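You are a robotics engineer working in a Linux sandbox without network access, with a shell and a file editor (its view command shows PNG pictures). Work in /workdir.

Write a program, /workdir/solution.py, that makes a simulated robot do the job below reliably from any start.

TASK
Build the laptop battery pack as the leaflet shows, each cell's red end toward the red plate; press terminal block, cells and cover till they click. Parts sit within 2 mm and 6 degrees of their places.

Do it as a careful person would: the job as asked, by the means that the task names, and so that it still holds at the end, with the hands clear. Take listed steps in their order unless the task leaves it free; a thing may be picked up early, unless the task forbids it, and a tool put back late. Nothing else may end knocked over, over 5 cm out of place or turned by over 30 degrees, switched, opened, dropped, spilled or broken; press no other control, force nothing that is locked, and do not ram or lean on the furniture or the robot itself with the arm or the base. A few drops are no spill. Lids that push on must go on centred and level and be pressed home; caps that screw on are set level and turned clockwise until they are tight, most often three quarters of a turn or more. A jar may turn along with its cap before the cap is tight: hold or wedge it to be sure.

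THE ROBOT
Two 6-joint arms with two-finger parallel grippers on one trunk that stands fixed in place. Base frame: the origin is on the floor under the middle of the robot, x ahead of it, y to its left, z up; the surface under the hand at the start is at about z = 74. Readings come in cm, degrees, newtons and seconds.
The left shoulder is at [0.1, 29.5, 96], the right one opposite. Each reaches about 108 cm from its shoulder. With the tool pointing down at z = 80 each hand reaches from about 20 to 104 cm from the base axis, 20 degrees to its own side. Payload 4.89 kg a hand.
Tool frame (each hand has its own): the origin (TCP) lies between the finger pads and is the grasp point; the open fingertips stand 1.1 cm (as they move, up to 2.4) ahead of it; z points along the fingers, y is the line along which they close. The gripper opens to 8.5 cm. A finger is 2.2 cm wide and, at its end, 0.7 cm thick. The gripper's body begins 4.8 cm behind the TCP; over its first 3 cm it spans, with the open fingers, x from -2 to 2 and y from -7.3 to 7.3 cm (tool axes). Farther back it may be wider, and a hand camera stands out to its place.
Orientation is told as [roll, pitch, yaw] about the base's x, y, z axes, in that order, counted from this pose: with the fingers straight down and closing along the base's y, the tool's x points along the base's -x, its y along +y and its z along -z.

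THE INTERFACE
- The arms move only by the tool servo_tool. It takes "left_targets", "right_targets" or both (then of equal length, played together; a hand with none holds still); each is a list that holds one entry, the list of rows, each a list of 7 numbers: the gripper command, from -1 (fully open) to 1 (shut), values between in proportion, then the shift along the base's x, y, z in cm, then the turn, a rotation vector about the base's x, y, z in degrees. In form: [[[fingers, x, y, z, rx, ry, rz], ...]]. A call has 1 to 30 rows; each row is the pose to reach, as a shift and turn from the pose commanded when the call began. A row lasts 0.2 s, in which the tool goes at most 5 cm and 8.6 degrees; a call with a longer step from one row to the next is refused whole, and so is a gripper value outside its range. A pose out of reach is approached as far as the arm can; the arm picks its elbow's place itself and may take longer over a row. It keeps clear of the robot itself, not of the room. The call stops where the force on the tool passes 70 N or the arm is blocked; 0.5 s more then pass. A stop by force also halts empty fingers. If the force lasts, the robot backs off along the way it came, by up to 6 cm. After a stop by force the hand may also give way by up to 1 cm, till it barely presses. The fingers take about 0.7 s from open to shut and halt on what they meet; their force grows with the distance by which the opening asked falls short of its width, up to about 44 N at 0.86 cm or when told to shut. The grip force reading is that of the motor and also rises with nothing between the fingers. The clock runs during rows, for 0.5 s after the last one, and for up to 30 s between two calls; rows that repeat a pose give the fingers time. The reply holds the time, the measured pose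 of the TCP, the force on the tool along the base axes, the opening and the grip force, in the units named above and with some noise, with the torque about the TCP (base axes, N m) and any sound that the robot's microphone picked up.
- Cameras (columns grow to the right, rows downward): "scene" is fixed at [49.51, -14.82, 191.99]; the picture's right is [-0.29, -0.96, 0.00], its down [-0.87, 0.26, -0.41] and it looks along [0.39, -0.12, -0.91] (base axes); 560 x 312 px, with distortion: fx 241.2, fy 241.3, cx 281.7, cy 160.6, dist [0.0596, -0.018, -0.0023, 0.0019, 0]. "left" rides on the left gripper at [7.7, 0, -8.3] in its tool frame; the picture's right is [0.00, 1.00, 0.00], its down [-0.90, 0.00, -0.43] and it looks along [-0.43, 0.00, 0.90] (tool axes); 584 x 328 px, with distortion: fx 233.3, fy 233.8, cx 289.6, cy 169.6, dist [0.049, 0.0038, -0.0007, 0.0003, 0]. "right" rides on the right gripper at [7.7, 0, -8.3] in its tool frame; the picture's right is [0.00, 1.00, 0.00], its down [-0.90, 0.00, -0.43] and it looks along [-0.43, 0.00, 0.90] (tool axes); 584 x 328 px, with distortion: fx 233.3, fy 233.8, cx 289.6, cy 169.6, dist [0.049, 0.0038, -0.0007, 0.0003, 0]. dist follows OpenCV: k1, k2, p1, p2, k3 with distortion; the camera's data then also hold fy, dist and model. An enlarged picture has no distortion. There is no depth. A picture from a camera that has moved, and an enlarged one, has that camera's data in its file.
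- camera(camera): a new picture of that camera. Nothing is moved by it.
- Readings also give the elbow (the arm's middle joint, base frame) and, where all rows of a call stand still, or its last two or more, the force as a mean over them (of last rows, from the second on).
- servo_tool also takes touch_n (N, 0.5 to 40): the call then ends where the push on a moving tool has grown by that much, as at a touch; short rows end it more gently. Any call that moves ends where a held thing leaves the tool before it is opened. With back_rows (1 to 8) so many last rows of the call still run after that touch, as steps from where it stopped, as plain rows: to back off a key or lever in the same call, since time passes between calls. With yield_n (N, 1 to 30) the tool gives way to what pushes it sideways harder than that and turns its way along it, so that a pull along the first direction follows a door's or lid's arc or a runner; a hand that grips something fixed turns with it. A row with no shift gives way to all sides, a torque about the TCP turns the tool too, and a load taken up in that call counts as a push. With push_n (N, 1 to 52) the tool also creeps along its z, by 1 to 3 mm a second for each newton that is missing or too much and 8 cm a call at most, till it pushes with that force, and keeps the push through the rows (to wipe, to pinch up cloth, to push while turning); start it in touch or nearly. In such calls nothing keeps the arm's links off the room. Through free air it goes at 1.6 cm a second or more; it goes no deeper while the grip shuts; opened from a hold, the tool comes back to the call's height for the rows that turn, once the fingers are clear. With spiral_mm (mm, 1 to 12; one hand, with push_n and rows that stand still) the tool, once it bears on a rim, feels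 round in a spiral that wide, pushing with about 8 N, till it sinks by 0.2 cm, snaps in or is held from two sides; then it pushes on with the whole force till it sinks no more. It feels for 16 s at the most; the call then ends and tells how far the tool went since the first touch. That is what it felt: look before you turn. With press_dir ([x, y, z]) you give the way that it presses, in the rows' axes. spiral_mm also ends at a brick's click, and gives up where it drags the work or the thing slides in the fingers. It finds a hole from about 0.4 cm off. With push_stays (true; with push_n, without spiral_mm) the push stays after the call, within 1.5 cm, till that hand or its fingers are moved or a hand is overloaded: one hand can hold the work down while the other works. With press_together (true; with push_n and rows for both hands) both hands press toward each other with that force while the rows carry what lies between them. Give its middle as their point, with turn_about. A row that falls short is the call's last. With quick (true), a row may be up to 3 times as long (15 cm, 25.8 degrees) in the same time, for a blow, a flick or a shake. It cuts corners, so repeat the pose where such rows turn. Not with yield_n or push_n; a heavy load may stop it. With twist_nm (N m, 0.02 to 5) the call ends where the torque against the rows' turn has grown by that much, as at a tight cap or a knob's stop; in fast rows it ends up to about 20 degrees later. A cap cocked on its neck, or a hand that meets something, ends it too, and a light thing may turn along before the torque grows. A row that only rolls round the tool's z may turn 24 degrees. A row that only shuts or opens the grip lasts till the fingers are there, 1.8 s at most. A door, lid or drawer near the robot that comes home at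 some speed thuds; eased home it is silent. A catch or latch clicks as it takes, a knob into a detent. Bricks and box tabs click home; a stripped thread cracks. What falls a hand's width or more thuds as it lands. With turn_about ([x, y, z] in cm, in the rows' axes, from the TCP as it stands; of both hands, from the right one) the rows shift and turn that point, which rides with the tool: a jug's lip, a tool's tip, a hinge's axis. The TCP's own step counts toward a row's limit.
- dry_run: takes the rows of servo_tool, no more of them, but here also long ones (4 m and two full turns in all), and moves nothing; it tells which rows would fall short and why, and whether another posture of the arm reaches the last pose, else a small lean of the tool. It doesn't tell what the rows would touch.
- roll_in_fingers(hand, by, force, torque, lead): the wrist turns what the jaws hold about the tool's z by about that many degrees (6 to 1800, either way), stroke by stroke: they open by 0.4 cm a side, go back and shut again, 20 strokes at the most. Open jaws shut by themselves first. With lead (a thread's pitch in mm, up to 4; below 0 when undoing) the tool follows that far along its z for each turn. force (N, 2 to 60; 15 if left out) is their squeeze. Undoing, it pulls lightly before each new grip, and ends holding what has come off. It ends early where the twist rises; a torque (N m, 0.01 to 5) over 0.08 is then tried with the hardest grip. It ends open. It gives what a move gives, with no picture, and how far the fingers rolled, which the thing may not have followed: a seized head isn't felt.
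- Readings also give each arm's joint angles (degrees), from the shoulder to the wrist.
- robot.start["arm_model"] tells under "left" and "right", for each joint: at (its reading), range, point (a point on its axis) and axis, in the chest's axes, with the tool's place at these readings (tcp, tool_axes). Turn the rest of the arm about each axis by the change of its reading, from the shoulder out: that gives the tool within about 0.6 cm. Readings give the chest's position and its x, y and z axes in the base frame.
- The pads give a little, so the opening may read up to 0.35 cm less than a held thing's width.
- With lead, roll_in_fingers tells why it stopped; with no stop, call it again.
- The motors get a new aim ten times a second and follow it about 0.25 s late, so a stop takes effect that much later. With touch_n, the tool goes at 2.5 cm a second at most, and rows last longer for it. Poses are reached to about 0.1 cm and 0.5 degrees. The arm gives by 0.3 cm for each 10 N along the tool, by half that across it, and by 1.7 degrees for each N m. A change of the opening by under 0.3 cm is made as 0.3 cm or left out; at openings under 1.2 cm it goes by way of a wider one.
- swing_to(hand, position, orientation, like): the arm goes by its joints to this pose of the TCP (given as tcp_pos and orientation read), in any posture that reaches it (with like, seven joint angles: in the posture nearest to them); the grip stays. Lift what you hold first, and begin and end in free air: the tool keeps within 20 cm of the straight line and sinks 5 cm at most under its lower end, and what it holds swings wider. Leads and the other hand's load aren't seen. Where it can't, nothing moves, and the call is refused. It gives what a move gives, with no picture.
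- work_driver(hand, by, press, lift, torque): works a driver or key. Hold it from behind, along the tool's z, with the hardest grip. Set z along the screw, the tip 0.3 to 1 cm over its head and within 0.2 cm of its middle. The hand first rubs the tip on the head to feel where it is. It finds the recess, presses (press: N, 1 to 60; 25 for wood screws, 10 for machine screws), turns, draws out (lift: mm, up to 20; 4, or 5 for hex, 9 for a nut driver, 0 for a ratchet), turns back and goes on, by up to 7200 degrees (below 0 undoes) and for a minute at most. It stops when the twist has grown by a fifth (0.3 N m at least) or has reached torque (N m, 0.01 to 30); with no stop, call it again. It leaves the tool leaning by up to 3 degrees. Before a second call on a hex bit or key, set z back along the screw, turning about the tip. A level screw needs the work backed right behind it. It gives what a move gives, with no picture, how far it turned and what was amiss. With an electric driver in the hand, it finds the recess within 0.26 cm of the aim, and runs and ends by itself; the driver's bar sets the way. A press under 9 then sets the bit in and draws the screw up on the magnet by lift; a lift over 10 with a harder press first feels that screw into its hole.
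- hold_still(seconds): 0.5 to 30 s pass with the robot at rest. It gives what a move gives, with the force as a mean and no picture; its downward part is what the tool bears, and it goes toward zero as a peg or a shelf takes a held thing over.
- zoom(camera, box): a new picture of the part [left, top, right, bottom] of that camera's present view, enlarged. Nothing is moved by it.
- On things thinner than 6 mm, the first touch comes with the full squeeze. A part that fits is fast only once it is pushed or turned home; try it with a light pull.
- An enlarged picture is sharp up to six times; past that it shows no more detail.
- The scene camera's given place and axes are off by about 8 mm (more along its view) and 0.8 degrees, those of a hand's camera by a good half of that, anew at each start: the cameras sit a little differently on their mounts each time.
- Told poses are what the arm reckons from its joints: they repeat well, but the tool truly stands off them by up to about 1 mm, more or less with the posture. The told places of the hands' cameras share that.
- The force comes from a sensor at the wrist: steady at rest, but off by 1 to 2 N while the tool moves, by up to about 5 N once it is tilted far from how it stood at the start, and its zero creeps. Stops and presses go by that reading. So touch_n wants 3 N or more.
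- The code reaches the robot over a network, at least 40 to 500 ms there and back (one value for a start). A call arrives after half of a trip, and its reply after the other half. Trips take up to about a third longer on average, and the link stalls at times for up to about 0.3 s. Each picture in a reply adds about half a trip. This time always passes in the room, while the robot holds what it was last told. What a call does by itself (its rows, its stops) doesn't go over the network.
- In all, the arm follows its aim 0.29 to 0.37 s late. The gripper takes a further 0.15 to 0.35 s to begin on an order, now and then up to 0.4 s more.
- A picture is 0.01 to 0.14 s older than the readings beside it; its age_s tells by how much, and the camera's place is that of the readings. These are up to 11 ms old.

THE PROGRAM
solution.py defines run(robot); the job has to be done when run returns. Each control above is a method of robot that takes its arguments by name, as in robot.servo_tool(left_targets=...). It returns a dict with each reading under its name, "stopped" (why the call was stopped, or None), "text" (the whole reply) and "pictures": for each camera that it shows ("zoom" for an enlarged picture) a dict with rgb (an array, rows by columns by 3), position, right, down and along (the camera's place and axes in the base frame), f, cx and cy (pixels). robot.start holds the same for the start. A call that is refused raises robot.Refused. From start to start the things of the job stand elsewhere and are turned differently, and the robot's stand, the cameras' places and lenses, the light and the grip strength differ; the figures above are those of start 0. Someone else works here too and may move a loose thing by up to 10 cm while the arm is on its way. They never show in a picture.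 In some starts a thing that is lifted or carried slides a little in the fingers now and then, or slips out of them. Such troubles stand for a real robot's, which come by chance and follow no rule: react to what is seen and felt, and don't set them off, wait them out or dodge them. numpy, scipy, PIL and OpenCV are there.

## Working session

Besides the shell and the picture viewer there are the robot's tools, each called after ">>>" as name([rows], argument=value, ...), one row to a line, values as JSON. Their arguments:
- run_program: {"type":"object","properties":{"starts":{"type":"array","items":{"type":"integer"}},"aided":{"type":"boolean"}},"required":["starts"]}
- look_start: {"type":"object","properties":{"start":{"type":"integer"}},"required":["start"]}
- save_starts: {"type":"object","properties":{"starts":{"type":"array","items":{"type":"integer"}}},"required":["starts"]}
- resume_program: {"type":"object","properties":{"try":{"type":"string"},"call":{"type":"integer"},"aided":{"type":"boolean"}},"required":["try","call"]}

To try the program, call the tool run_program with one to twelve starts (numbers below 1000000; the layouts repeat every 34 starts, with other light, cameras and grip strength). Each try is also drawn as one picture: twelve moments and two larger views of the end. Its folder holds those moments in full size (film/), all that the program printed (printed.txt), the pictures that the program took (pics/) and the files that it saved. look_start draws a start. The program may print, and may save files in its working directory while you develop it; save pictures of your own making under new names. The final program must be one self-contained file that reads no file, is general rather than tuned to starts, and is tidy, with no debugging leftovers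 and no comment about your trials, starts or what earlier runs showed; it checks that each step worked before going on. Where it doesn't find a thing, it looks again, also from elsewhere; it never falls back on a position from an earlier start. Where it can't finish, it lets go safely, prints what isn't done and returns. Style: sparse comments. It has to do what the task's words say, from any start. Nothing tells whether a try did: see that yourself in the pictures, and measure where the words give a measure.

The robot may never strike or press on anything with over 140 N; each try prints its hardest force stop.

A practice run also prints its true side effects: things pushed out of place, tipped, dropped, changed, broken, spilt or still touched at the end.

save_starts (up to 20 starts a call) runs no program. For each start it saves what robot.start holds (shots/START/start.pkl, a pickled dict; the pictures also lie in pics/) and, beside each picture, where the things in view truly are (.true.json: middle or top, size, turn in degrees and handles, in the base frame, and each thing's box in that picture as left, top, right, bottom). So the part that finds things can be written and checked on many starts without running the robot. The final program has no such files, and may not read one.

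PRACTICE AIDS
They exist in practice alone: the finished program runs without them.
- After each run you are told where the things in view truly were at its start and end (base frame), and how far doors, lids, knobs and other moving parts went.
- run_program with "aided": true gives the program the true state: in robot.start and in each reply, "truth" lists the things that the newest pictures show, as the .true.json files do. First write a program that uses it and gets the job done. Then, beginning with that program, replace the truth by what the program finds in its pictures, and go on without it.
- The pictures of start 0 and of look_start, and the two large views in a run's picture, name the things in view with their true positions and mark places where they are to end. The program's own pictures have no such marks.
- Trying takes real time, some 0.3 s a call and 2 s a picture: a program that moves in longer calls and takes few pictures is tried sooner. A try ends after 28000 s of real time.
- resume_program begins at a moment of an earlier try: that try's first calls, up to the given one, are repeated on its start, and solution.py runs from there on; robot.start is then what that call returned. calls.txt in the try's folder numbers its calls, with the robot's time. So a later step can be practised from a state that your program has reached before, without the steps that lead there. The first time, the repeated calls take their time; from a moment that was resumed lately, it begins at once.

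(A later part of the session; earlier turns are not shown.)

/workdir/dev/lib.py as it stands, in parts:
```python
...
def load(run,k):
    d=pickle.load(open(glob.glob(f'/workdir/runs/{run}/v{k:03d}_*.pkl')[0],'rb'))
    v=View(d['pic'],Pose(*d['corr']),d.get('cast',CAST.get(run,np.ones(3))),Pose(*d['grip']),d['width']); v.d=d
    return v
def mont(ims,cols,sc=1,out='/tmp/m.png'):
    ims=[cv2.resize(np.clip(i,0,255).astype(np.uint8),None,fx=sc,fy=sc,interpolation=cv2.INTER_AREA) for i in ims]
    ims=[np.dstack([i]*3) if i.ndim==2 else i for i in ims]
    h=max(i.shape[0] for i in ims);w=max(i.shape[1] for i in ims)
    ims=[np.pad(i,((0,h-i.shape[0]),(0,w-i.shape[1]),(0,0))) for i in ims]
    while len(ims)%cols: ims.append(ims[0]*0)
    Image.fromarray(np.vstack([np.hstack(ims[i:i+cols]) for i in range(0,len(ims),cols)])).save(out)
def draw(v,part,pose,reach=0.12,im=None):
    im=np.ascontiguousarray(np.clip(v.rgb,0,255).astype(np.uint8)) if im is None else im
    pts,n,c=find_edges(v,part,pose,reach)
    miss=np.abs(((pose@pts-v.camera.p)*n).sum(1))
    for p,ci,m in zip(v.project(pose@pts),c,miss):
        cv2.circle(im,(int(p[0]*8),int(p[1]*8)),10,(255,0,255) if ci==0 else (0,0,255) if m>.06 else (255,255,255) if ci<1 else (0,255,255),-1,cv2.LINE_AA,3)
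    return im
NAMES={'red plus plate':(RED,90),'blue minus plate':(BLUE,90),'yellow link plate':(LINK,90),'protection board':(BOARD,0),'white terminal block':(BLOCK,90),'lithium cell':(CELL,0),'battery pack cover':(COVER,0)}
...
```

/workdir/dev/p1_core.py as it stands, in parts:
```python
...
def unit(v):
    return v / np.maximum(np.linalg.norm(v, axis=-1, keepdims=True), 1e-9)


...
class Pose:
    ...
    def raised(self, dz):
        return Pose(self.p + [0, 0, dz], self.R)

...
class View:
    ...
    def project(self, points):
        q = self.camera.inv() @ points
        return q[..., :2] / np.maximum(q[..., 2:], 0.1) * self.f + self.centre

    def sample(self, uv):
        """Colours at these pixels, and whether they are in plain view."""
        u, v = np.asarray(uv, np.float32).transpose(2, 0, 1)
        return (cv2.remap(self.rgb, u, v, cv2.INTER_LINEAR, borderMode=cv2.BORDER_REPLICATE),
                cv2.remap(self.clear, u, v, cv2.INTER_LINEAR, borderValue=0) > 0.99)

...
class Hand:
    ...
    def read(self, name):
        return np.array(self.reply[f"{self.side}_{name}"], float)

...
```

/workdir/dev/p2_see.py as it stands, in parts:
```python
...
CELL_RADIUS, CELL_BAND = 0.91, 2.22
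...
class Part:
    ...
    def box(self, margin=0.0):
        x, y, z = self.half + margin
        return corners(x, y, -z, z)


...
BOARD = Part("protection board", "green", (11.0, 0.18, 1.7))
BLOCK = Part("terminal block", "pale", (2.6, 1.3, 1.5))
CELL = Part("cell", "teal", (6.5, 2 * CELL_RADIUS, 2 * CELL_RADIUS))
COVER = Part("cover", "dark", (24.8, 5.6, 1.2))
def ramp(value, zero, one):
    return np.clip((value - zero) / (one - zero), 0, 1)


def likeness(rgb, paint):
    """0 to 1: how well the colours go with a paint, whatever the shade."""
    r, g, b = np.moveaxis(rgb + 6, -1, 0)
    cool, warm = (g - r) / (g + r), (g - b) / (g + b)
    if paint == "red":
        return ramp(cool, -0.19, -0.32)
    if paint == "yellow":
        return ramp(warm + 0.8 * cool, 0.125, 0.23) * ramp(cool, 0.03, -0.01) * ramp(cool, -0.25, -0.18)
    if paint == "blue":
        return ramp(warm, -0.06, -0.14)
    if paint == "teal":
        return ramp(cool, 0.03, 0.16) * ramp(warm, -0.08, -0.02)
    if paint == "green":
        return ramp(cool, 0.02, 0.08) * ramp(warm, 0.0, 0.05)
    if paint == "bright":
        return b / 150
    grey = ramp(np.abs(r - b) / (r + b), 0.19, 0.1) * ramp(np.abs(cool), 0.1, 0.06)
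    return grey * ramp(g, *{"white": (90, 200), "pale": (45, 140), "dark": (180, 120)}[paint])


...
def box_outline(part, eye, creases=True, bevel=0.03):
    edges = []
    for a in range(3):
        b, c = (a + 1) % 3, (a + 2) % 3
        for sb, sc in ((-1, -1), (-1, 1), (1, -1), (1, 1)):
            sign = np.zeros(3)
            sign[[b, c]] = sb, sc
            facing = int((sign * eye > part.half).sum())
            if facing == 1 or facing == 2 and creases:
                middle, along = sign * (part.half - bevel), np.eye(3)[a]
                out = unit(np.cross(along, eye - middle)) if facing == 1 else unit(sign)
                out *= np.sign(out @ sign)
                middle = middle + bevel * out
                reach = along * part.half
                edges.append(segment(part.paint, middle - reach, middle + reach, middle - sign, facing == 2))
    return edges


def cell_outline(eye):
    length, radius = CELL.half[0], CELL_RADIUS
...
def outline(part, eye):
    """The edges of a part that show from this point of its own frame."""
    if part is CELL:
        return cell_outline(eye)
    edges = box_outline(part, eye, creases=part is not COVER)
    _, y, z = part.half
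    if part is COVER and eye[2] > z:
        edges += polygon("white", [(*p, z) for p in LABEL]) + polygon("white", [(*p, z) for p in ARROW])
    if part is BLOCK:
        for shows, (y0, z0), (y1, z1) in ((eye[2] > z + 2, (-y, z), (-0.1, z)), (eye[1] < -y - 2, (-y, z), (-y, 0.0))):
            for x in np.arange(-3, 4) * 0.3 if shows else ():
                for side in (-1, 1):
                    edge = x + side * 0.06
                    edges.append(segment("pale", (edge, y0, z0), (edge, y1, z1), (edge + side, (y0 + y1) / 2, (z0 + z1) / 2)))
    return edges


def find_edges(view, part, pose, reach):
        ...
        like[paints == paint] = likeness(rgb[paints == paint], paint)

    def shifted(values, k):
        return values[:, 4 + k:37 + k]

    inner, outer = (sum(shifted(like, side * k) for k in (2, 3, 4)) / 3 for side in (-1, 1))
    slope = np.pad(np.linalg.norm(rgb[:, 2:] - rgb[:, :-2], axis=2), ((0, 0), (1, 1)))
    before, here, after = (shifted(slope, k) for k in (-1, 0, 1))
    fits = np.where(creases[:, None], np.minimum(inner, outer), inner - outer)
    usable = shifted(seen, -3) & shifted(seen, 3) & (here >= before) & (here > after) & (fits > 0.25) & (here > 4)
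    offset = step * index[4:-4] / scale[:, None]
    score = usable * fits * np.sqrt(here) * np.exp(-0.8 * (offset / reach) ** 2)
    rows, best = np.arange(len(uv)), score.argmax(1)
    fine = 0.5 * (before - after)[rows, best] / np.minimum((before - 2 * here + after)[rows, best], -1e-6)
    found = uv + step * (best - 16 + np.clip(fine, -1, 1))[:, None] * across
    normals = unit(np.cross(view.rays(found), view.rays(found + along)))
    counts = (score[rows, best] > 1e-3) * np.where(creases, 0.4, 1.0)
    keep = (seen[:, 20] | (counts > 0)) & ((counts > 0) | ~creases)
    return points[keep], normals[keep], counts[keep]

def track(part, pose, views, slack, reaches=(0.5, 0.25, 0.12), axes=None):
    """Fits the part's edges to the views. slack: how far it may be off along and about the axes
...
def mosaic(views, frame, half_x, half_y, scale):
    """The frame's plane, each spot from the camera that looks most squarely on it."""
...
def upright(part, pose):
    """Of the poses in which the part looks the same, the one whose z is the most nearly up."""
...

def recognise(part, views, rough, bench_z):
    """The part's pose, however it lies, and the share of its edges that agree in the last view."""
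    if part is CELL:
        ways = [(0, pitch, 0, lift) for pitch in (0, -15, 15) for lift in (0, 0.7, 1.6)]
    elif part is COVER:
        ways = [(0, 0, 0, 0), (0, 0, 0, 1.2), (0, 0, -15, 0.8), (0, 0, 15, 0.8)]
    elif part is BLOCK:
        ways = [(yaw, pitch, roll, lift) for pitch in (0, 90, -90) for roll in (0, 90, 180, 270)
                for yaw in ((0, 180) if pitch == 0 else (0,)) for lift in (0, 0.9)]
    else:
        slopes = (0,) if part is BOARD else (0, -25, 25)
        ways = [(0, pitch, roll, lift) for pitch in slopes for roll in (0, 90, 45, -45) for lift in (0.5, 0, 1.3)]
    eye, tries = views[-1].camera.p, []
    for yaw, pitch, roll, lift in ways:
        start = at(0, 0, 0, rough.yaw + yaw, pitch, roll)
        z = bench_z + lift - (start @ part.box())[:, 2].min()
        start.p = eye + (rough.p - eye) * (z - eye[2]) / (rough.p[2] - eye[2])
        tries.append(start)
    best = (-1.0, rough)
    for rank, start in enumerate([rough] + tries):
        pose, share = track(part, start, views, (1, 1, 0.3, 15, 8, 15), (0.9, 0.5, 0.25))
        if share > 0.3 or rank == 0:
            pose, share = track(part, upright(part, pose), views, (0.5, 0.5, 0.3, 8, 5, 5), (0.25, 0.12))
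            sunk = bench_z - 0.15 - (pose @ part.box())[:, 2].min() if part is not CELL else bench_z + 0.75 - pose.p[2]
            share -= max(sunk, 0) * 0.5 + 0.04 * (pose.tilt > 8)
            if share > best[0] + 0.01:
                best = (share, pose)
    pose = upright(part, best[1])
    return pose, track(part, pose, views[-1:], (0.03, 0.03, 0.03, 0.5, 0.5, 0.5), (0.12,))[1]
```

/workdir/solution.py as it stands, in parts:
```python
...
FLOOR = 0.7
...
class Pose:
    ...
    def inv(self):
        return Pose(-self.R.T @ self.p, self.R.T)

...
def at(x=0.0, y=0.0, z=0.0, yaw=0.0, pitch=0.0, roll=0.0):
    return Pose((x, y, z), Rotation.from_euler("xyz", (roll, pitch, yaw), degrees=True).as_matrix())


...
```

```bash
cd /workdir && cat dev/t_spot.py && cat dev/exp3.py && cat dev/exp1.py && ls runs/008_start12 | head -80 && ls shots | head -30
```

```text
exec(open('/workdir/dev/lib.py').read())
import time
for R in ('008_start12','008_start0','008_start3','008_start16'):
    vs=[load(R,k) for k in range(10,14)];sh=Pose(*vs[0].d['extra']['shell']);T=sum((v.d['truth'] for v in vs),[])
    t=time.time()
    for name,(part,_) in NAMES.items():
        if part in (CELL,COVER): continue
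        tr=truths(T,name);out=[]
        for sc,p in spot(part,vs,sh@at(4,-2,-FLOOR),40,23)[:5]:
            e=min(tr,key=lambda q:np.linalg.norm(q.p-p.p));d=np.linalg.norm((e.p-p.p)[:2])
            out.append('%.2f(%.1f,%d)'%(sc,d,wrap(e.yaw-p.yaw)) if d<1.5 else '%.2fX[%d,%d]'%(sc,*(sh.inv()@p.p)[:2]))
        print(R[4:],name[:8],*out)
    print(time.time()-t)
    t=time.time()
    for k in range(14,41,3):
        a,b=load(R,k),load(R,k+1);part=NAMES[a.d['extra']['name']][0];P=Pose(*a.d['extra']['obj'])
        rough=at(*(P.p[:2]+np.random.randn(2)*.3),sh.p[2]-FLOOR+part.half[2],P.yaw+np.random.randn()*4)
        Q,s=recognise(part,[a],rough,sh.p[2]-FLOOR);Q2,s2=recognise(part,[a,b],Q,sh.p[2]-FLOOR)
        print('   ',part.name[:8],P.inv()@Q,round(s,2),P.inv()@Q2,round(s2,2)) if R in('008_start12','008_start3') or np.linalg.norm(P.p-Q2.p)>.3 or s2<.6 else 0
    print(time.time()-t)

NAMES={'red plus plate':(RED,90),'blue minus plate':(BLUE,90),'yellow link plate':(LINK,90),'protection board':(BOARD,0),'white terminal block':(BLOCK,90),'lithium cell':(CELL,0),'battery pack cover':(COVER,0)}
def run(robot):
    left = Hand(robot, "left"); left.move(at(40, 38, 112))
    hand = Hand(robot, "right")
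    hand.move(at(*hand.aim[:2], 112))
    T = list(robot.start["truth"])
    def upd():
        for t in hand.reply.get("truth") or []:
            if not any(t["name"] == u["name"] and np.linalg.norm(np.subtract(t["centre"], u["centre"])) < .5 for u in T): T.append(t)
    shell = find_shell(hand); print("coarse", shell)
    shell = calibrate(hand, shell); print("shell", shell, shell @ (1, .475, 0), hand.correction, [t for t in T if "shell" in t["name"]])
    EXTRA["shell"] = (shell.p, shell.R)
    hand.fingers = -1
    EXTRA["stage"] = "survey"
    hand.move(hand.commanded.raised(12))
    for x, y in ((-17, -12), (-17, 9), (21, 9), (21, -12)):
        spot = shell @ (x, y, -FLOOR)
        hand.move(hand.facing(spot + (6, 0, 0), 0, 14, 37))
        hand.look(at(*spot) @ corners(14, 24)); upd()
    done = {}
    for t in list(T):
        name = t["name"]
        if name not in NAMES or done.get(name, 0) >= (3 if "cell" in name else 1): continue
        done[name] = done.get(name, 0) + 1
        part, off = NAMES[name]
        obj = at(*t["centre"], t["yaw"] + off)
        yaw = obj.yaw + (90 if part is BLOCK else 0)
        inward = (shell.p - obj.p)[:2]
        if at(yaw=yaw).R[:2, 0] @ inward > 0 and (abs(wrap(yaw + 180)) < 140) or abs(wrap(yaw)) > 140: yaw += 180
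        g = at(*obj.p[:2], obj.p[2] + 2.39, yaw)
        EXTRA["name"] = name; EXTRA["obj"] = (obj.p, obj.R)
        side = np.sign(g.R[:2, 1] @ inward)
        hand.fingers = -1
        hand.move(at(*hand.aim[:2], max(86, hand.aim[2]), hand.aim[5]), g @ at(0, 9 * side, 8))
        EXTRA["stage"] = "side"; hand.look(obj @ part.box(1.5))
        hand.fingers = 1 - 2 * (min(7.6, 2 * part.half[0 if part is BLOCK else 1] + 1.4)) / 8.5
        hand.move(g.raised(8), g.raised(3.5))
        EXTRA["stage"] = "near"; hand.look(obj @ part.box(1.0))
        hand.move(g.raised(7), g @ at(0, 0, 7, 90 if abs(wrap(yaw + 90)) < abs(wrap(yaw - 90)) else -90))
        EXTRA["stage"] = "cross"; hand.look(obj @ part.box(0.5))

def run(robot):
    left = Hand(robot, "left"); left.move(at(40, 38, 112))
    hand = Hand(robot, "right")
    hand.move(at(*hand.aim[:2], 112))
    T = list(robot.start["truth"])
    shell = find_shell(hand); print("coarse", shell)
    def upd():
        for t in hand.reply.get("truth") or []:
            if not any(t["name"] == u["name"] and np.linalg.norm(np.subtract(t["centre"], u["centre"])) < .5 for u in T): T.append(t)
    shell = calibrate(hand, shell); print("shell", shell, shell @ (1, .475, 0), hand.correction)
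    EXTRA["shell"] = (shell.p, shell.R)
    table = shell.p[2] - FLOOR
    def truth(name):
        return [t for t in hand.reply["truth"] if t["name"] == name]
    def pick(name, k, yawoff, size, opening, tipz, flip=False):
        t = [t for t in T if t["name"] == name][k]
        yaw = wrap(t["yaw"] + yawoff)
        obj = at(*t["centre"], yaw)
        if flip and abs(yaw) > 90: yaw = wrap(yaw + 180)
        g = at(*t["centre"][:2], t["centre"][2] + tipz + tip_depth(size[1]), yaw)
        box = corners(size[0] / 2 + 1, size[1] / 2 + 1, -size[2] / 2, size[2] / 2)
        EXTRA["name"] = name
        hand.fingers = -1
        hand.move(at(*hand.aim[:2], 86, hand.aim[5]), g.raised(9))
        EXTRA["stage"] = "far"; hand.look(obj @ box)
        hand.fingers = 1 - 2 * opening / 8.5
        hand.move(g.raised(3.5)); e0 = hand.pose.p - g.raised(3.5).p; hand.settle(g.raised(3.5))
        EXTRA["stage"] = "near"; hand.look(obj @ box)
        hand.move(g, step=0.5, touch_n=5)
        print(name, "at", e0, hand.pose.p - g.p, hand.pose.angles - g.angles)
        hand.set_opening(0)
        held = hand.pose.inv() @ obj
        print("  closed", hand.opening, hand.read("grasp_force"), hand.read("wrist_force"), held)
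        EXTRA["stage"] = "grasp"; hand.look(hand.pose @ held @ box)
        hand.move(g.raised(5), step=1.5)
        EXTRA["stage"] = "lift"; hand.look(hand.pose @ held @ box)
        return held, box
    def place(name, held, box, goal, opening, short=0.0):
        g = goal @ held.inv()
        hand.move(at(*g.p[:2], hand.aim[2], g.yaw), g.raised(2.3)); hand.settle(g.raised(2.3))
        EXTRA["stage"] = "hover"; hand.look(hand.pose @ held @ box)
        for t in truth(name):
            if np.linalg.norm(t["centre"] - hand.pose.p) < 4: print("  truth in hand", hand.pose.inv() @ at(*t["centre"], t["yaw"]), t["tilt"])
        s = hand.move(g.raised(short or -0.25), step=0.25, touch_n=5)
        print("  placed", hand.pose.p - g.p, hand.read("wrist_force"), hand.read("ft_torque"))
        return g
    def leave(g, opening):
        hand.set_opening(opening)
        hand.move(hand.commanded.raised(5), step=1.5)
        EXTRA["stage"] = "left"; hand.look(g @ corners(5, 3, -3))
    def push(n):
        z = hand.pose.p[2]
        hand.play([hand.aim] * 10, push_n=n)
        print("  push", n, round(hand.pose.p[2] - z, 2), round(hand.pose.p[2] - shell.p[2], 2), hand.read("wrist_force"))
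    for name, k, x in (("red plus plate", 0, 10.5), ("blue minus plate", 0, -10.5), ("yellow link plate", 0, 3.5), ("yellow link plate", 1, -3.5)):
        held, box = pick(name, k, 90, (4.2, .4, 1.8), 1.8, 0.15)
        g = place(name, held, box, shell @ at(x, 0.05, 0.88, 90), 1.4)
        leave(g, 1.4)
    held, box = pick("protection board", 0, 0, (11, .3, 1.7), 1.8, 0.15)
    g = place("protection board", held, box, shell @ at(0, 2.65, 0.85, 0), 1.4)
    leave(g, 1.4)
    held, box = pick("white terminal block", 0, 90, (2.6, 1.3, 1.5), 3.0, 0.15)
    g = place("white terminal block", held, box, shell @ at(12.68, .475, 0.75, 90), 1.4)
    for n in (10, 20, 30): push(n)
    leave(g, 1.8)
    for k in range(6):
        held, box = pick("lithium cell", k, 0, (6.5, 1.8, 1.8), 3.2, -0.3, True)
        goal = shell @ at(7 * (k % 3 - 1), ROW_Y * (1 if k < 3 else -1), 0.9)
        g = place("lithium cell", held, box, goal, 2.2, 0.45 if k < 3 else 1.15)
        leave(g, 2.2)
        hand.fingers = 1
        top = at(*goal.p[:2], shell.p[2] + 1.8 + 2.39, g.yaw)
        hand.move(top.raised(2.5)); hand.move(top.raised(-0.3), step=0.25, touch_n=4)
        print("  cell top", hand.pose.p[2] - top.p[2])
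        for n in (10, 20, 30): push(n)
        hand.move(hand.commanded.raised(5), step=1.5)
    held, box = pick("battery pack cover", 0, 0, (24.8, 5.6, 1.2), 7.2, -0.35, True)
    g = place("battery pack cover", held, box, shell @ at(1, .475, 1.45), 7)
    for n in (10, 20, 30): push(n)
    leave(g, 7)
    hand.move(at(*shell.p[:2], 95))
    hand.look(shell @ corners(14, 4))
calls.txt
film
film.png
pics
printed.txt
solution.py
v001_find_shell.pkl
v002_find_shell.pkl
v003_calibrate.pkl
v004_calibrate.pkl
v005_calibrate.pkl
v006_calibrate.pkl
v007_calibrate.pkl
v008_calibrate.pkl
v009_calibrate.pkl
v010_run.pkl
v011_run.pkl
v012_run.pkl
v013_run.pkl
v014_run.pkl
v015_run.pkl
v016_run.pkl
v017_run.pkl
v018_run.pkl
v019_run.pkl
v020_run.pkl
v021_run.pkl
v022_run.pkl
v023_run.pkl
v024_run.pkl
v025_run.pkl
v026_run.pkl
v027_run.pkl
v028_run.pkl
v029_run.pkl
v030_run.pkl
v031_run.pkl
v032_run.pkl
v033_run.pkl
v034_run.pkl
v035_run.pkl
v036_run.pkl
v037_run.pkl
v038_run.pkl
v039_run.pkl
v040_run.pkl
0
1
10
11
12
13
14
15
16
17
18
19
2
3
4
5
6
7
8
9
```

View /workdir/start0/pics/000_scene.png

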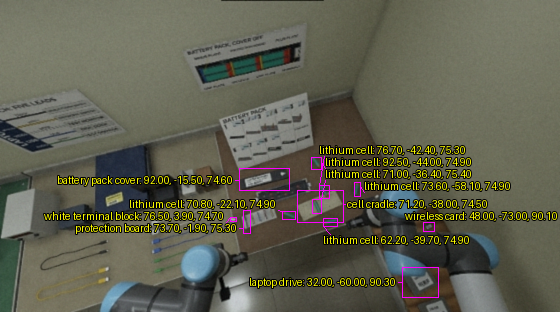

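```bash
cd /workdir && cat > /tmp/a.py <<'E'
exec(open('/workdir/dev/lib.py').read())
ims=[]
for R in ('008_start12','008_start16'):
    vs=[load(R,k) for k in range(10,14)];sh=Pose(*vs[0].d['extra']['shell'])
    rgb,pts=mosaic(vs,sh@at(4,-2,-FLOOR+0.8),42,26,10)
    ims.append(rgb[::-1])
mont(ims,1,1)
E
python3 /tmp/a.py; cat runs/006_start5/printed.txt | head -120
```

```text
coarse (67.61 -32.26 74.70 | 0.0 0.0 -91.0)
shell (67.08 -32.04 74.79 | 0.0 0.0 -90.1) [ 67.55 -33.04  74.79] (-0.17 -0.04 -0.08 | 0.7 0.4 -0.5)
red plus plate at [ 0.01 -0.02  0.03] [ 0.02  0.01 -0.03] [-0.3  0.  -0.1]
  closed 0.38 39.5 [ 0.  -0.9  0.7] (-0.02 -0.00 -2.53 | 0.3 -0.0 0.1)
  truth in hand (0.04 0.07 -2.59 | -0.1 0.1 -90.1) 1
  placed [-0.01 -0.03 -0.12] [0.  0.3 3. ] [-0.01  0.1   0.02]
blue minus plate at [-0.01 -0.06 -0.04] [ 0.03  0.06 -0.03] [-0.1 -0.2 -0.1]
  closed 0.38 39.3 [ 0.5  0.2 -0.2] (-0.03 -0.06 -2.53 | 0.1 0.3 0.1)
  truth in hand (0.02 -0.04 -2.60 | -0.3 0.1 -89.8) 1
   [94] stopped in row 11 (right hand): the force on the tool changed by as much as was asked; the commanded pose now  [] {'touch_n': 5}
  placed [ 0.06  0.   -0.11] [ 0.3 -0.3  0.5] [0.05 0.06 0.02]
yellow link plate at [ 0.02 -0.01  0.  ] [-0.02  0.   -0.03] [ 0.1 -0.1  0.1]
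  closed 0.38 39.5 [0.6 0.6 0. ] (0.02 -0.01 -2.53 | -0.1 0.1 -0.1)
   [111] stopped in row 7 (right hand): the held thing left the tool; the commanded pose is now the measured one [] {}
  placed [ 0.03  0.03 -0.28] [0.7 0.  1.1] [0.02 0.11 0.02]
yellow link plate at [ 0.02  0.02 -0.03] [0.01 0.09 0.  ] [0.  0.1 0.3]
  closed 0.38 40.4 [ 0.1 -1.1 -0.3] (0.02 -0.06 -2.56 | 0.1 -0.1 -0.3)
  truth in hand (0.07 -0.00 -2.55 | 0.1 0.2 -90.2) 0
  placed [-0.03 -0.03 -0.13] [-0.6  0.6  4. ] [-0.09  0.04  0.03]
protection board at [-0.01  0.01 -0.05] [-0.03 -0.03  0.03] [ 0.2 -0.3 -0. ]
  closed 0.32 39.0 [ 0.6 -0.5  0.5] (0.01 0.03 -2.57 | -0.2 0.3 0.1)
  truth in hand (0.06 -0.01 -2.61 | -0.0 0.4 -0.1) 0
  placed [-0.01 -0.01 -0.06] [-1.1  0.5  4.3] [-0.05  0.01  0.03]
white terminal block at [-0.05 -0.01  0.02] [ 0.07 -0.01  0.01] [-0.2  0.1  0. ]
  closed 1.31 43.4 [0.2 1.2 0.9] (-0.04 -0.05 -2.61 | -0.2 0.2 -0.0)
  truth in hand (-0.05 0.07 -2.53 | -0.2 -0.4 -89.9) 3
   [214] stopped in row 11 (right hand): the force on the tool changed by as much as was asked; the commanded pose now  [] {'touch_n': 5}
  placed [ 0.01 -0.03  0.21] [0.4 0.5 1.3] [-0.05  0.07  0.03]
  push 10 -0.02 3.55 [-1.6  1.   9.6]
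  push 20 -0.02 3.53 [-4.6  1.  19. ]
  push 30 -0.08 3.45 [-4.6  0.  29.1]
lithium cell at [-0.12  0.08 -1.33] [ 0.02 -0.05  0.01] [-0.2 -0.2 -0.2]
  closed 1.79 44.1 [ 0.2  0.  -0.3] (0.03 0.05 -2.09 | -0.2 -0.2 -179.8)
  truth in hand (-0.01 0.02 -2.10 | -0.2 -0.1 -179.6) 1
   [249] stopped in row 6 (right hand): the force on the tool changed by as much as was asked; the commanded pose now l [] {'touch_n': 5}
  placed [ 0.02 -0.    1.58] [0.2 0.6 0.3] [-0.06 -0.01  0.02]
   [257] stopped in row 9 (right hand): the force on the tool changed by as much as was asked; the commanded pose now l [] {'touch_n': 4}
  cell top 1.0236939848307003
  push 10 -1.21 4.0 [-0.5 -0.8  8.8]
   [263]  ['heard: snap'] {'push_n': 20}
  push 20 -0.02 3.98 [-2.7 -1.3 19.9]
  push 30 -0.01 3.97 [-4.7  0.5 30.8]
lithium cell at [-0.15  0.03 -1.41] [-0.02  0.01  0.03] [-0.   0.1 -0.2]
  closed 1.82 44.2 [-0.2  0.2  0.3] (0.02 -0.02 -2.13 | 0.0 0.2 -179.8)
  truth in hand (0.06 0.05 -2.13 | -0.0 0.3 179.5) 1
   [289] stopped in row 8 (right hand): the force on the tool changed by as much as was asked; the commanded pose now l [] {'touch_n': 5}
  placed [0.05 0.01 0.89] [-0.5  0.3  1.5] [ 0.   -0.04  0.02]
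   [298] stopped in row 12 (right hand): the force on the tool changed by as much as was asked; the commanded pose now  [] {'touch_n': 4}
  cell top -0.1363060151692963
  push 10 -0.03 4.02 [-3.6  0.3 11.1]
   [303]  ['heard: snap'] {'push_n': 20}
  push 20 -0.01 4.01 [-6.6  0.2 20.1]
  push 30 0.0 4.01 [-9.1  0.  29.5]
lithium cell at [-0.07  0.02 -1.3 ] [0.02 0.03 0.03] [ 0.2  0.2 -0.2]
  closed 1.82 43.3 [-0.1  0.4 -0.3] (-0.03 -0.01 -2.12 | -0.2 0.3 179.8)
  truth in hand (-0.01 0.03 -2.08 | -0.2 0.3 179.8) 2
  placed [0.03 0.03 0.51] [ 0.2  0.8 -0.6] [-0.09  0.04  0.02]
  cell top -0.14630601516930142
  push 10 -0.03 4.01 [ 0.  -0.3  9.9]
   [345]  ['heard: snap'] {'push_n': 20}
  push 20 -0.03 3.98 [-2.4 -0.1 20.9]
  push 30 -0.01 3.97 [-4.7 -0.1 29.8]
lithium cell at [-0.12 -0.03 -1.25] [ 0.05 -0.04 -0.04] [-0.4  0.2  0.4]
  closed 1.82 43.9 [ 0.2  1.  -0.7] (-0.05 0.05 -2.06 | 0.4 -0.1 -0.4)
  truth in hand (-0.02 -0.01 -1.96 | 0.6 -0.1 -0.2) 3
   [378] stopped in row 5 (right hand): the force on the tool changed by as much as was asked; the commanded pose now l [] {'touch_n': 5}
  placed [-0.02 -0.04  1.42] [0.2 0.8 1.3] [-0.15  0.03  0.02]
   [387] stopped in row 12 (right hand): the force on the tool changed by as much as was asked; the commanded pose now  [] {'touch_n': 4}
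  cell top -0.15630601516930653
  push 10 -0.04 3.99 [-1.5  0.4  9.6]
   [393]  ['heard: snap'] {'push_n': 20}
  push 20 -0.01 3.98 [-4.8  0.2 19.2]
  push 30 -0.01 3.97 [-7.8 -0.2 30.3]
lithium cell at [-0.01 -0.02 -1.3 ] [ 0.02 -0.02  0.02] [-0.3 -0.1  0.1]
  closed 1.79 43.9 [ 0.2  1.3 -0.3] (0.01 0.02 -2.10 | -0.2 -0.0 -0.1)
  truth in hand (-0.02 -0.03 -2.09 | -0.5 0.0 0.3) 2
   [431] stopped in row 5 (right hand): the force on the tool changed by as much as was asked; the commanded pose now l [] {'touch_n': 5}
  placed [0.07 0.02 1.88] [1.3 1.2 0.7] [-0.13  0.16  0.03]
  cell top -0.16630601516929744
  push 10 -0.03 3.99 [0.4 0.5 9.6]
   [446]  ['heard: snap'] {'push_n': 20}
  push 20 0.02 4.01 [-2.6  1.7 20.3]
  push 30 -0.02 3.99 [-4.9  1.6 29.5]
lithium cell at [-0.16 -0.03 -1.39] [ 0.   -0.02  0.01] [-0.2  0.1  0. ]
  closed 1.82 44.2 [0.6 0.7 0.2] (-0.01 0.02 -2.11 | 0.2 -0.1 -0.0)
   [470] stopped in row 5 (right hand): the held thing left the tool; the commanded pose is now the measured one [] {}
  placed [-0.   -0.02  1.14] [ 0.6  0.7 -0.1] [-0.08  0.1   0.03]
  cell top -0.34630601516930426
  push 10 -1.36 2.48 [-3.1  0.4  9.9]
  push 20 -0.02 2.46 [-5.7  0.7 19. ]
  push 30 -0.02 2.44 [-8.6  0.3 28.7]
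battery pack cover at [-0.07 -0.08 -1.23] [ 0.01  0.04 -0.01] [-0.2  0.   0.2]
  closed 5.6 43.0 [ 0.3  0.8 -0.2] (-0.05 0.01 -1.61 | 0.1 -0.1 180.0)
  truth in hand (0.01 0.06 -1.55 | -0.1 -0.2 -179.9) 0
   [529] stopped in row 11 (right hand): the force on the tool changed by as much as was asked; the commanded pose now  [] {'touch_n': 5}
  placed [ 0.04 -0.03  0.38] [0.8 0.3 0.3] [0.02 0.1  0.02]
  push 10 -0.02 3.42 [-2.   0.5  9.3]
   [534]  ['heard: snap'] {'push_n': 20}
  push 20 -0.57 2.85 [-3.8  2.  12.5]
  push 30 -0.02 2.83 [-7.9 -0.5 29.4]
```

View /tmp/m.png

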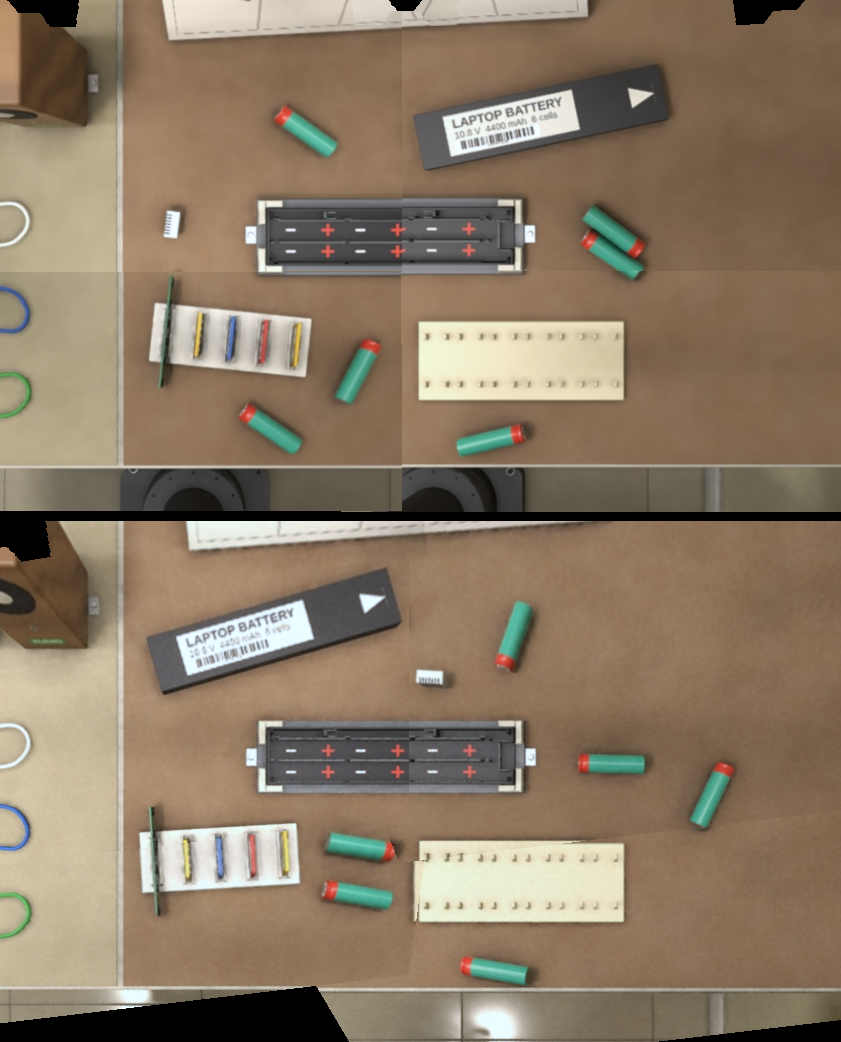

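```bash
cd /workdir && cp dev/p2_see.py dev/p2_see.v1.py && python3 - <<'E'
s=open('dev/p2_see.py').read()
a=s.index("    if part is BLOCK:\n        for shows")
b=s.index("    return edges\n\n\ndef find_edges")
s=s[:a]+s[b:]
s=s.replace("    _, y, z = part.half\n    if part is COVER and eye[2] > z:","    z = part.half[2]\n    if part is COVER and eye[2] > z:")
a=s.index("def recognise(")
s=s[:a]+'''def contacts_agree(views, pose):
    """-1 to 1: whether the block shows its striped contacts where this pose puts them, and only there."""
    x, y, z = BLOCK.half
    along = np.arange(-1.05, 1.05, 0.03)
    strips = [((0, k * y / 2, side * z), (0, 0, side), side > 0 > k) for side in (-1, 1) for k in (-1, 1)]
    strips += [((0, side * y, k * z / 2), (0, side, 0), side < 0 < k) for side in (-1, 1) for k in (-1, 1)]
    total = 0.0
    for view in views:
        for middle, normal, striped in strips:
            rgb, seen = view.sample(view.project(pose @ (middle + along[None, :, None] * (1, 0, 0))))
            if seen.all() and unit(pose.inv() @ view.camera.p) @ normal > 0.25:
                blue = rgb[0, :, 2] + 6
                ripple = abs((blue - blue.mean()) @ np.exp(2j * np.pi * along / 0.3)) / blue.sum()
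                shown = ramp(ripple, 0.03, 0.08)
                total += 2 * shown - 1 if striped else -shown
    return float(np.clip(total / len(views), -1, 1))


def lowest(part, pose):
    """The height of the part's lowest point."""
    if part is CELL:
        return pose.p[2] - CELL_RADIUS - abs(pose.R[2, 0]) * CELL.half[0]
    return (pose @ part.box())[:, 2].min()


def attitudes(part):
    """How a part may lie, as (yaw, pitch, roll, height over the bench): at rest on a face, and propped up."""
    if part is CELL:
        return [(0, 0, 0, 0), (0, 0, 0, 0.5)], [(0, pitch, 0, lift) for pitch in (0, -15, 15) for lift in (0.2, 0.8, 1.6)]
    if part is COVER:
        return [(0, 0, 0, 0)], [(0, 0, 0, 1.2), (0, 0, -15, 0.3), (0, 0, 15, 0.3), (0, -5, 0, 0.3), (0, 5, 0, 0.3)]
    if part is BLOCK:
        ways = [(yaw, 0, roll) for roll in (0, 90, 180, 270) for yaw in (0, 180)]
        ways += [(yaw, pitch, 0) for pitch in (90, -90) for yaw in (0, 90, 180, 270)]
        return [(*way, 0) for way in ways], [(*way, lift) for way in ways for lift in (0.6, 1.4)]
    slopes = (0, -8, 8) if part is BOARD else (0, -25, 25)
    return ([(0, 0, 0, 0.5), (0, 0, 90, 0), (0, 0, 0, 0)],
            [(0, pitch, roll, lift) for pitch in slopes for roll in (0, 90, 45, -45) for lift in (0, 0.6, 1.4)])


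def agreement(part, pose, views):
    """The share of the part's edges that the views show in this pose."""
    return track(part, pose, views, (0.03, 0.03, 0.03, 0.5, 0.5, 0.5), (0.12,))[1]


def recognise(part, views, rough, bench_z):
    """The part's pose, however it lies, and how well it agrees with the views."""
    def start_from(yaw, pitch, roll, lift):
        start = at(0, 0, 0, rough.yaw + yaw, pitch, roll)
        z = bench_z + lift - lowest(part, start)
        return Pose(eye + (rough.p - eye) * (z - eye[2]) / (rough.p[2] - eye[2]), start.R)

    def fitted(start, slack, doubt):
        pose, share = track(part, start, views, slack, (0.9, 0.5, 0.25))
        if share < 0.3:
            return share - 1, pose
        pose, share = track(part, upright(part, pose), views, np.array(slack) / 2, (0.25, 0.12))
        share -= doubt + 0.5 * max(bench_z - 0.15 - lowest(part, pose), 0)
        return share + (0.2 * contacts_agree(views, pose) if part is BLOCK else 0), pose

    eye, (resting, propped) = views[-1].camera.p, attitudes(part)
    fits = [fitted(start_from(*way), (1, 1, 0.05, 0.5, 0.5, 15), 0.0) for way in resting]
    fits.append(fitted(rough, (1, 1, 0.3, 8, 8, 15), 0.04))
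    if max(fit[0] for fit in fits) < 0.8:
        fits += [fitted(start_from(*way), (1, 1, 0.4, 15, 10, 15), 0.08) for way in propped]
    share, pose = max(fits, key=lambda fit: fit[0])
    return upright(part, pose), share
'''
open('dev/p2_see.py','w').write(s)
E
cat > dev/t_rec.py <<'E'
exec(open('/workdir/dev/lib.py').read())
import time
for R in ('008_start12','008_start0','008_start3','008_start16'):
    sh=Pose(*load(R,10).d['extra']['shell'])
    for k in range(14,41,3):
        a,b=load(R,k),load(R,k+1);part=NAMES[a.d['extra']['name']][0];P=Pose(*a.d['extra']['obj'])
        rough=at(*(P.p[:2]+np.random.randn(2)*.3),sh.p[2]-FLOOR+part.half[2],P.yaw+np.random.randn()*4+(180 if part is BLOCK else 0))
        t=time.time()
        Q,s=recognise(part,[a],rough,sh.p[2]-FLOOR);Q2,s2=recognise(part,[a,b],Q,sh.p[2]-FLOOR)
        print(R[9:],part.name[:8],P.inv()@Q,round(s,2),P.inv()@Q2,round(s2,2),round(time.time()-t,1), contacts_agree([a,b],Q2) if part is BLOCK else '')
E
python3 dev/t_rec.py
```

```text
12 minus pl (0.03 -0.01 0.05 | 0.1 0.0 -0.2) 0.76 (-0.00 -0.03 0.09 | 0.2 0.1 0.1) 0.84 0.6 
12 link pla (0.14 0.20 -0.36 | 0.1 -0.7 -1.4) 0.79 (-0.04 -0.02 0.02 | -1.5 -0.3 -0.4) 0.85 0.4 
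12 plus pla (0.18 0.22 -0.38 | 0.3 -0.8 -1.5) 0.77 (-0.04 -0.03 0.10 | -0.1 0.1 -0.1) 0.84 0.4 
12 protecti (-0.60 -0.57 1.33 | 3.8 13.1 6.7) 0.63 (-0.02 0.01 0.13 | 0.5 0.5 0.1) 0.67 0.9 
12 terminal (-0.03 0.04 0.87 | -75.9 65.7 -81.0) 0.74 (-0.24 0.17 1.28 | -81.2 61.2 -80.6) 0.46 1.0 0.0
12 cell (-0.09 -0.02 0.07 | 0.0 0.9 -1.0) 0.94 (-0.08 -0.03 0.07 | 0.0 0.5 -0.7) 0.93 0.1 
12 cell (-0.05 0.07 0.09 | -0.0 0.8 -0.1) 0.91 (-0.06 0.08 0.13 | 0.0 0.9 0.2) 0.93 0.1 
12 cell (-0.05 -0.11 0.07 | -0.0 0.9 -0.3) 0.93 (-0.08 -0.08 0.13 | 0.0 0.8 -0.1) 0.94 0.1 
12 cover (0.01 -0.06 0.16 | 0.2 0.5 -0.1) 0.83 (0.02 -0.04 0.13 | 0.3 0.4 -0.2) 0.93 0.1 
0 minus pl (0.01 0.04 0.19 | -0.0 -0.0 0.1) 0.73 (0.13 0.10 0.11 | 0.5 -0.3 -0.2) 0.81 0.5 
0 link pla (-0.01 0.02 0.20 | 0.2 -0.3 0.0) 0.73 (0.14 0.10 0.08 | 0.7 -0.5 -0.2) 0.83 0.4 
0 plus pla (0.02 0.06 0.18 | 0.3 0.1 0.1) 0.73 (0.11 0.11 0.10 | 0.5 -0.8 -0.2) 0.82 0.4 
0 protecti (-0.06 0.03 0.25 | 0.6 0.2 -0.1) 0.79 (0.04 0.08 0.16 | 0.2 -0.4 -0.4) 0.71 1.0 
0 terminal (0.03 0.06 0.26 | -0.4 -0.3 -0.9) 0.93 (0.06 0.02 0.23 | -0.4 -0.2 -0.7) 0.92 0.4 0.5
0 cell (-0.05 -0.04 0.20 | 0.0 -0.4 0.5) 1.0 (-0.00 -0.04 0.21 | 0.0 0.1 0.5) 0.86 0.1 
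0 cell (0.03 -0.03 0.27 | 0.0 -0.0 0.6) 1.0 (0.01 -0.01 0.17 | -0.0 -0.0 0.7) 1.0 0.1 
0 cell (0.63 -0.24 -0.24 | -0.0 -1.5 1.3) 0.86 (0.15 0.01 0.15 | 0.0 -0.3 0.5) 0.78 0.2 
0 cover (-0.08 0.01 0.33 | 0.6 -0.1 -0.5) 0.79 (-0.05 -0.04 0.35 | 0.4 -0.1 -0.6) 0.79 0.3 
3 minus pl (0.07 -0.14 0.08 | 0.2 -0.1 -1.4) 0.76 (0.06 -0.15 0.10 | 1.0 0.1 -1.3) 0.78 1.0 
3 link pla (-0.01 0.01 0.08 | 0.3 -0.1 -1.4) 0.79 (-0.15 -0.07 0.23 | 1.3 0.3 -0.9) 0.76 1.0 
3 plus pla (0.04 -0.08 0.07 | 0.2 -0.0 -1.3) 0.76 (-0.04 -0.11 0.16 | 1.5 0.1 -1.0) 0.77 1.0 
3 protecti (0.35 0.18 -0.37 | 0.2 1.1 -0.6) 0.87 (0.02 -0.18 0.25 | 0.6 0.3 -1.4) 0.73 0.7 
3 terminal (-0.18 0.05 0.13 | -0.1 0.3 -0.5) 0.87 (-0.20 0.27 0.17 | 23.5 4.1 0.5) 0.7 1.0 1.0
3 cell (0.27 0.19 0.05 | 0.0 0.2 -0.7) 1.0 (0.15 -0.02 0.32 | 0.0 0.2 -0.6) 0.77 0.2 
3 cell (-0.33 -0.07 0.08 | 0.0 0.0 -0.5) 1.0 (-0.16 0.19 0.39 | -0.0 -1.4 0.5) 0.76 0.2 
3 cell (-0.13 -0.05 0.09 | -0.0 0.9 -0.7) 0.94 (-0.11 -0.05 0.08 | 0.0 0.3 -0.6) 0.75 0.2 
3 cover (-0.27 0.09 0.20 | -0.2 -0.3 -0.5) 0.86 (-0.23 0.19 0.29 | 0.1 -0.5 -0.2) 0.72 0.2 
16 minus pl (0.10 -0.02 0.05 | 0.0 -0.2 0.4) 0.74 (0.19 0.01 -0.04 | -0.7 -0.6 0.0) 0.84 0.4 
16 link pla (0.06 0.02 0.05 | 0.1 -0.3 0.3) 0.76 (0.10 0.03 0.01 | -0.7 -0.5 0.1) 0.84 0.4 
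16 plus pla (0.05 -0.03 0.04 | 0.0 -0.2 0.4) 0.75 (0.16 0.02 -0.05 | -0.7 -0.3 0.1) 0.81 0.4 
16 protecti (-0.01 -0.04 0.12 | 0.4 -0.0 0.4) 0.81 (0.09 0.01 0.02 | 0.3 -0.3 0.3) 0.78 0.7 
16 terminal (-0.00 0.12 0.07 | 0.2 -0.1 -0.1) 0.96 (-0.03 0.04 0.13 | 0.1 -0.4 -0.6) 1.0 0.4 1.0
16 cell (-0.05 -0.04 0.05 | 0.0 0.5 -0.2) 0.88 (-0.01 -0.04 0.03 | 0.0 0.0 -0.3) 0.88 0.1 
16 cell (-0.10 -0.06 0.04 | 0.0 0.1 -0.2) 1.0 (-0.12 -0.10 -0.00 | -0.0 0.3 -0.4) 1.0 0.1 
16 cell (-0.07 0.01 0.10 | -0.0 -0.0 -0.1) 0.99 (-0.10 0.02 0.07 | 0.0 0.1 -0.0) 0.96 0.1 
16 cover (-0.12 0.06 0.03 | 0.1 -0.5 -0.3) 0.84 (-0.05 0.08 0.02 | 0.1 0.1 0.2) 0.84 0.1 
```

```bash
cd /workdir && cat > /tmp/a.py <<'E'
exec(open('/workdir/dev/lib.py').read())
ims=[]
for R in ('008_start12','008_start3','008_start0'):
    sh=Pose(*load(R,10).d['extra']['shell'])
    for k in (26,27):
        a=load(R,k);P=Pose(*a.d['extra']['obj'])
        Q,s=track(BLOCK,P.raised(.1),[a],(.3,.3,.05,.5,.5,3),(0.25,.12)); print(R,k,P.inv()@Q,s,contacts_agree([a],Q),contacts_agree([a],Q@at(yaw=180)))
        ims.append(draw(a,BLOCK,Q))
mont(ims,2,0.75)
E
python3 /tmp/a.py
```

```text
008_start12 26 (0.09 0.03 0.10 | 0.0 0.0 -0.4) 0.38636363636363635 1.0 -1.0
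008_start12 27 (0.05 0.01 0.08 | -0.1 -0.0 -0.4) 0.7450980392156863 1.0 -1.0
008_start3 26 (-0.19 0.06 0.09 | -0.0 0.2 -0.5) 0.6666666666666666 1.0 -1.0
008_start3 27 (-0.18 -0.13 0.09 | -0.0 0.0 -0.9) 0.42 1.0 -1.0
008_start0 26 (0.14 -0.09 0.10 | -0.1 -0.1 -0.6) 0.7142857142857143 1.0 -1.0
008_start0 27 (0.09 -0.20 0.11 | -0.1 0.0 -0.6) 1.0 0.0 0.0
```

View /tmp/m.png

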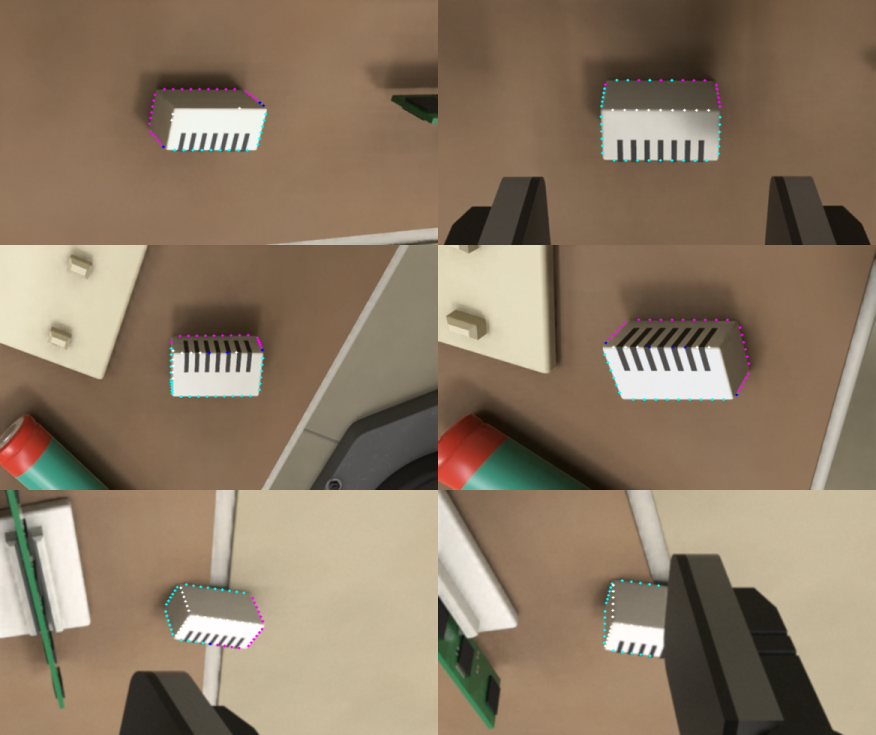

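```bash
cd /workdir && python3 - <<'E'
s=open('dev/p2_see.py').read()
s=s.replace('''    if paint == "bright":
        return b / 150
''','''    if paint == "bright":
        return b / 150
    if paint == "pale":
        return 2.5 * np.log(b)
''')
s=s.replace('''{"white": (90, 200), "pale": (45, 140), "dark": (180, 120)}[paint]''','''{"white": (90, 200), "dark": (180, 120)}[paint]''')
s=s.replace('''    fits = np.where(creases[:, None], np.minimum(inner, outer), inner - outer)
''','''    fits = np.where(creases[:, None], np.minimum(inner, outer), inner - outer)
    if part is BLOCK:
        fits = np.minimum(np.abs(inner - outer), 1)
''')
open('dev/p2_see.py','w').write(s)
E
python3 /tmp/a.py; python3 dev/t_rec.py | grep termi
```

```text
008_start12 26 (0.11 0.01 0.07 | -0.1 -0.0 -0.6) 0.8412698412698413 1.0 -1.0
008_start12 27 (0.05 0.00 0.08 | -0.1 0.0 -0.4) 0.9019607843137255 1.0 -1.0
008_start3 26 (-0.18 0.07 0.08 | 0.2 0.2 -0.7) 1.0 1.0 -1.0
008_start3 27 (-0.15 -0.10 0.05 | 0.2 0.0 -0.7) 0.9193548387096774 1.0 -1.0
008_start0 26 (0.14 -0.10 0.09 | -0.2 -0.0 -0.6) 0.9047619047619048 1.0 -1.0
008_start0 27 (0.09 -0.19 0.11 | -0.1 0.0 0.3) 0.7948717948717948 0.0 0.0
12 terminal (0.10 0.02 0.09 | -0.2 -0.0 -0.8) 1.06 (0.06 0.04 0.15 | -0.4 -0.1 -0.6) 1.07 0.4 1.0
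0 terminal (0.04 0.02 0.21 | -0.4 0.2 -1.2) 1.1 (0.07 -0.02 0.19 | -0.4 0.3 -0.7) 0.97 0.5 0.5
3 terminal (-0.18 0.07 0.11 | 0.3 0.7 -0.4) 1.18 (-0.18 0.07 0.10 | 0.4 0.7 -0.2) 0.93 0.5 1.0
16 terminal (-0.02 0.06 0.11 | 0.0 -0.2 0.0) 1.14 (-0.03 0.04 0.11 | 0.0 -0.2 -0.1) 1.16 0.4 1.0
```

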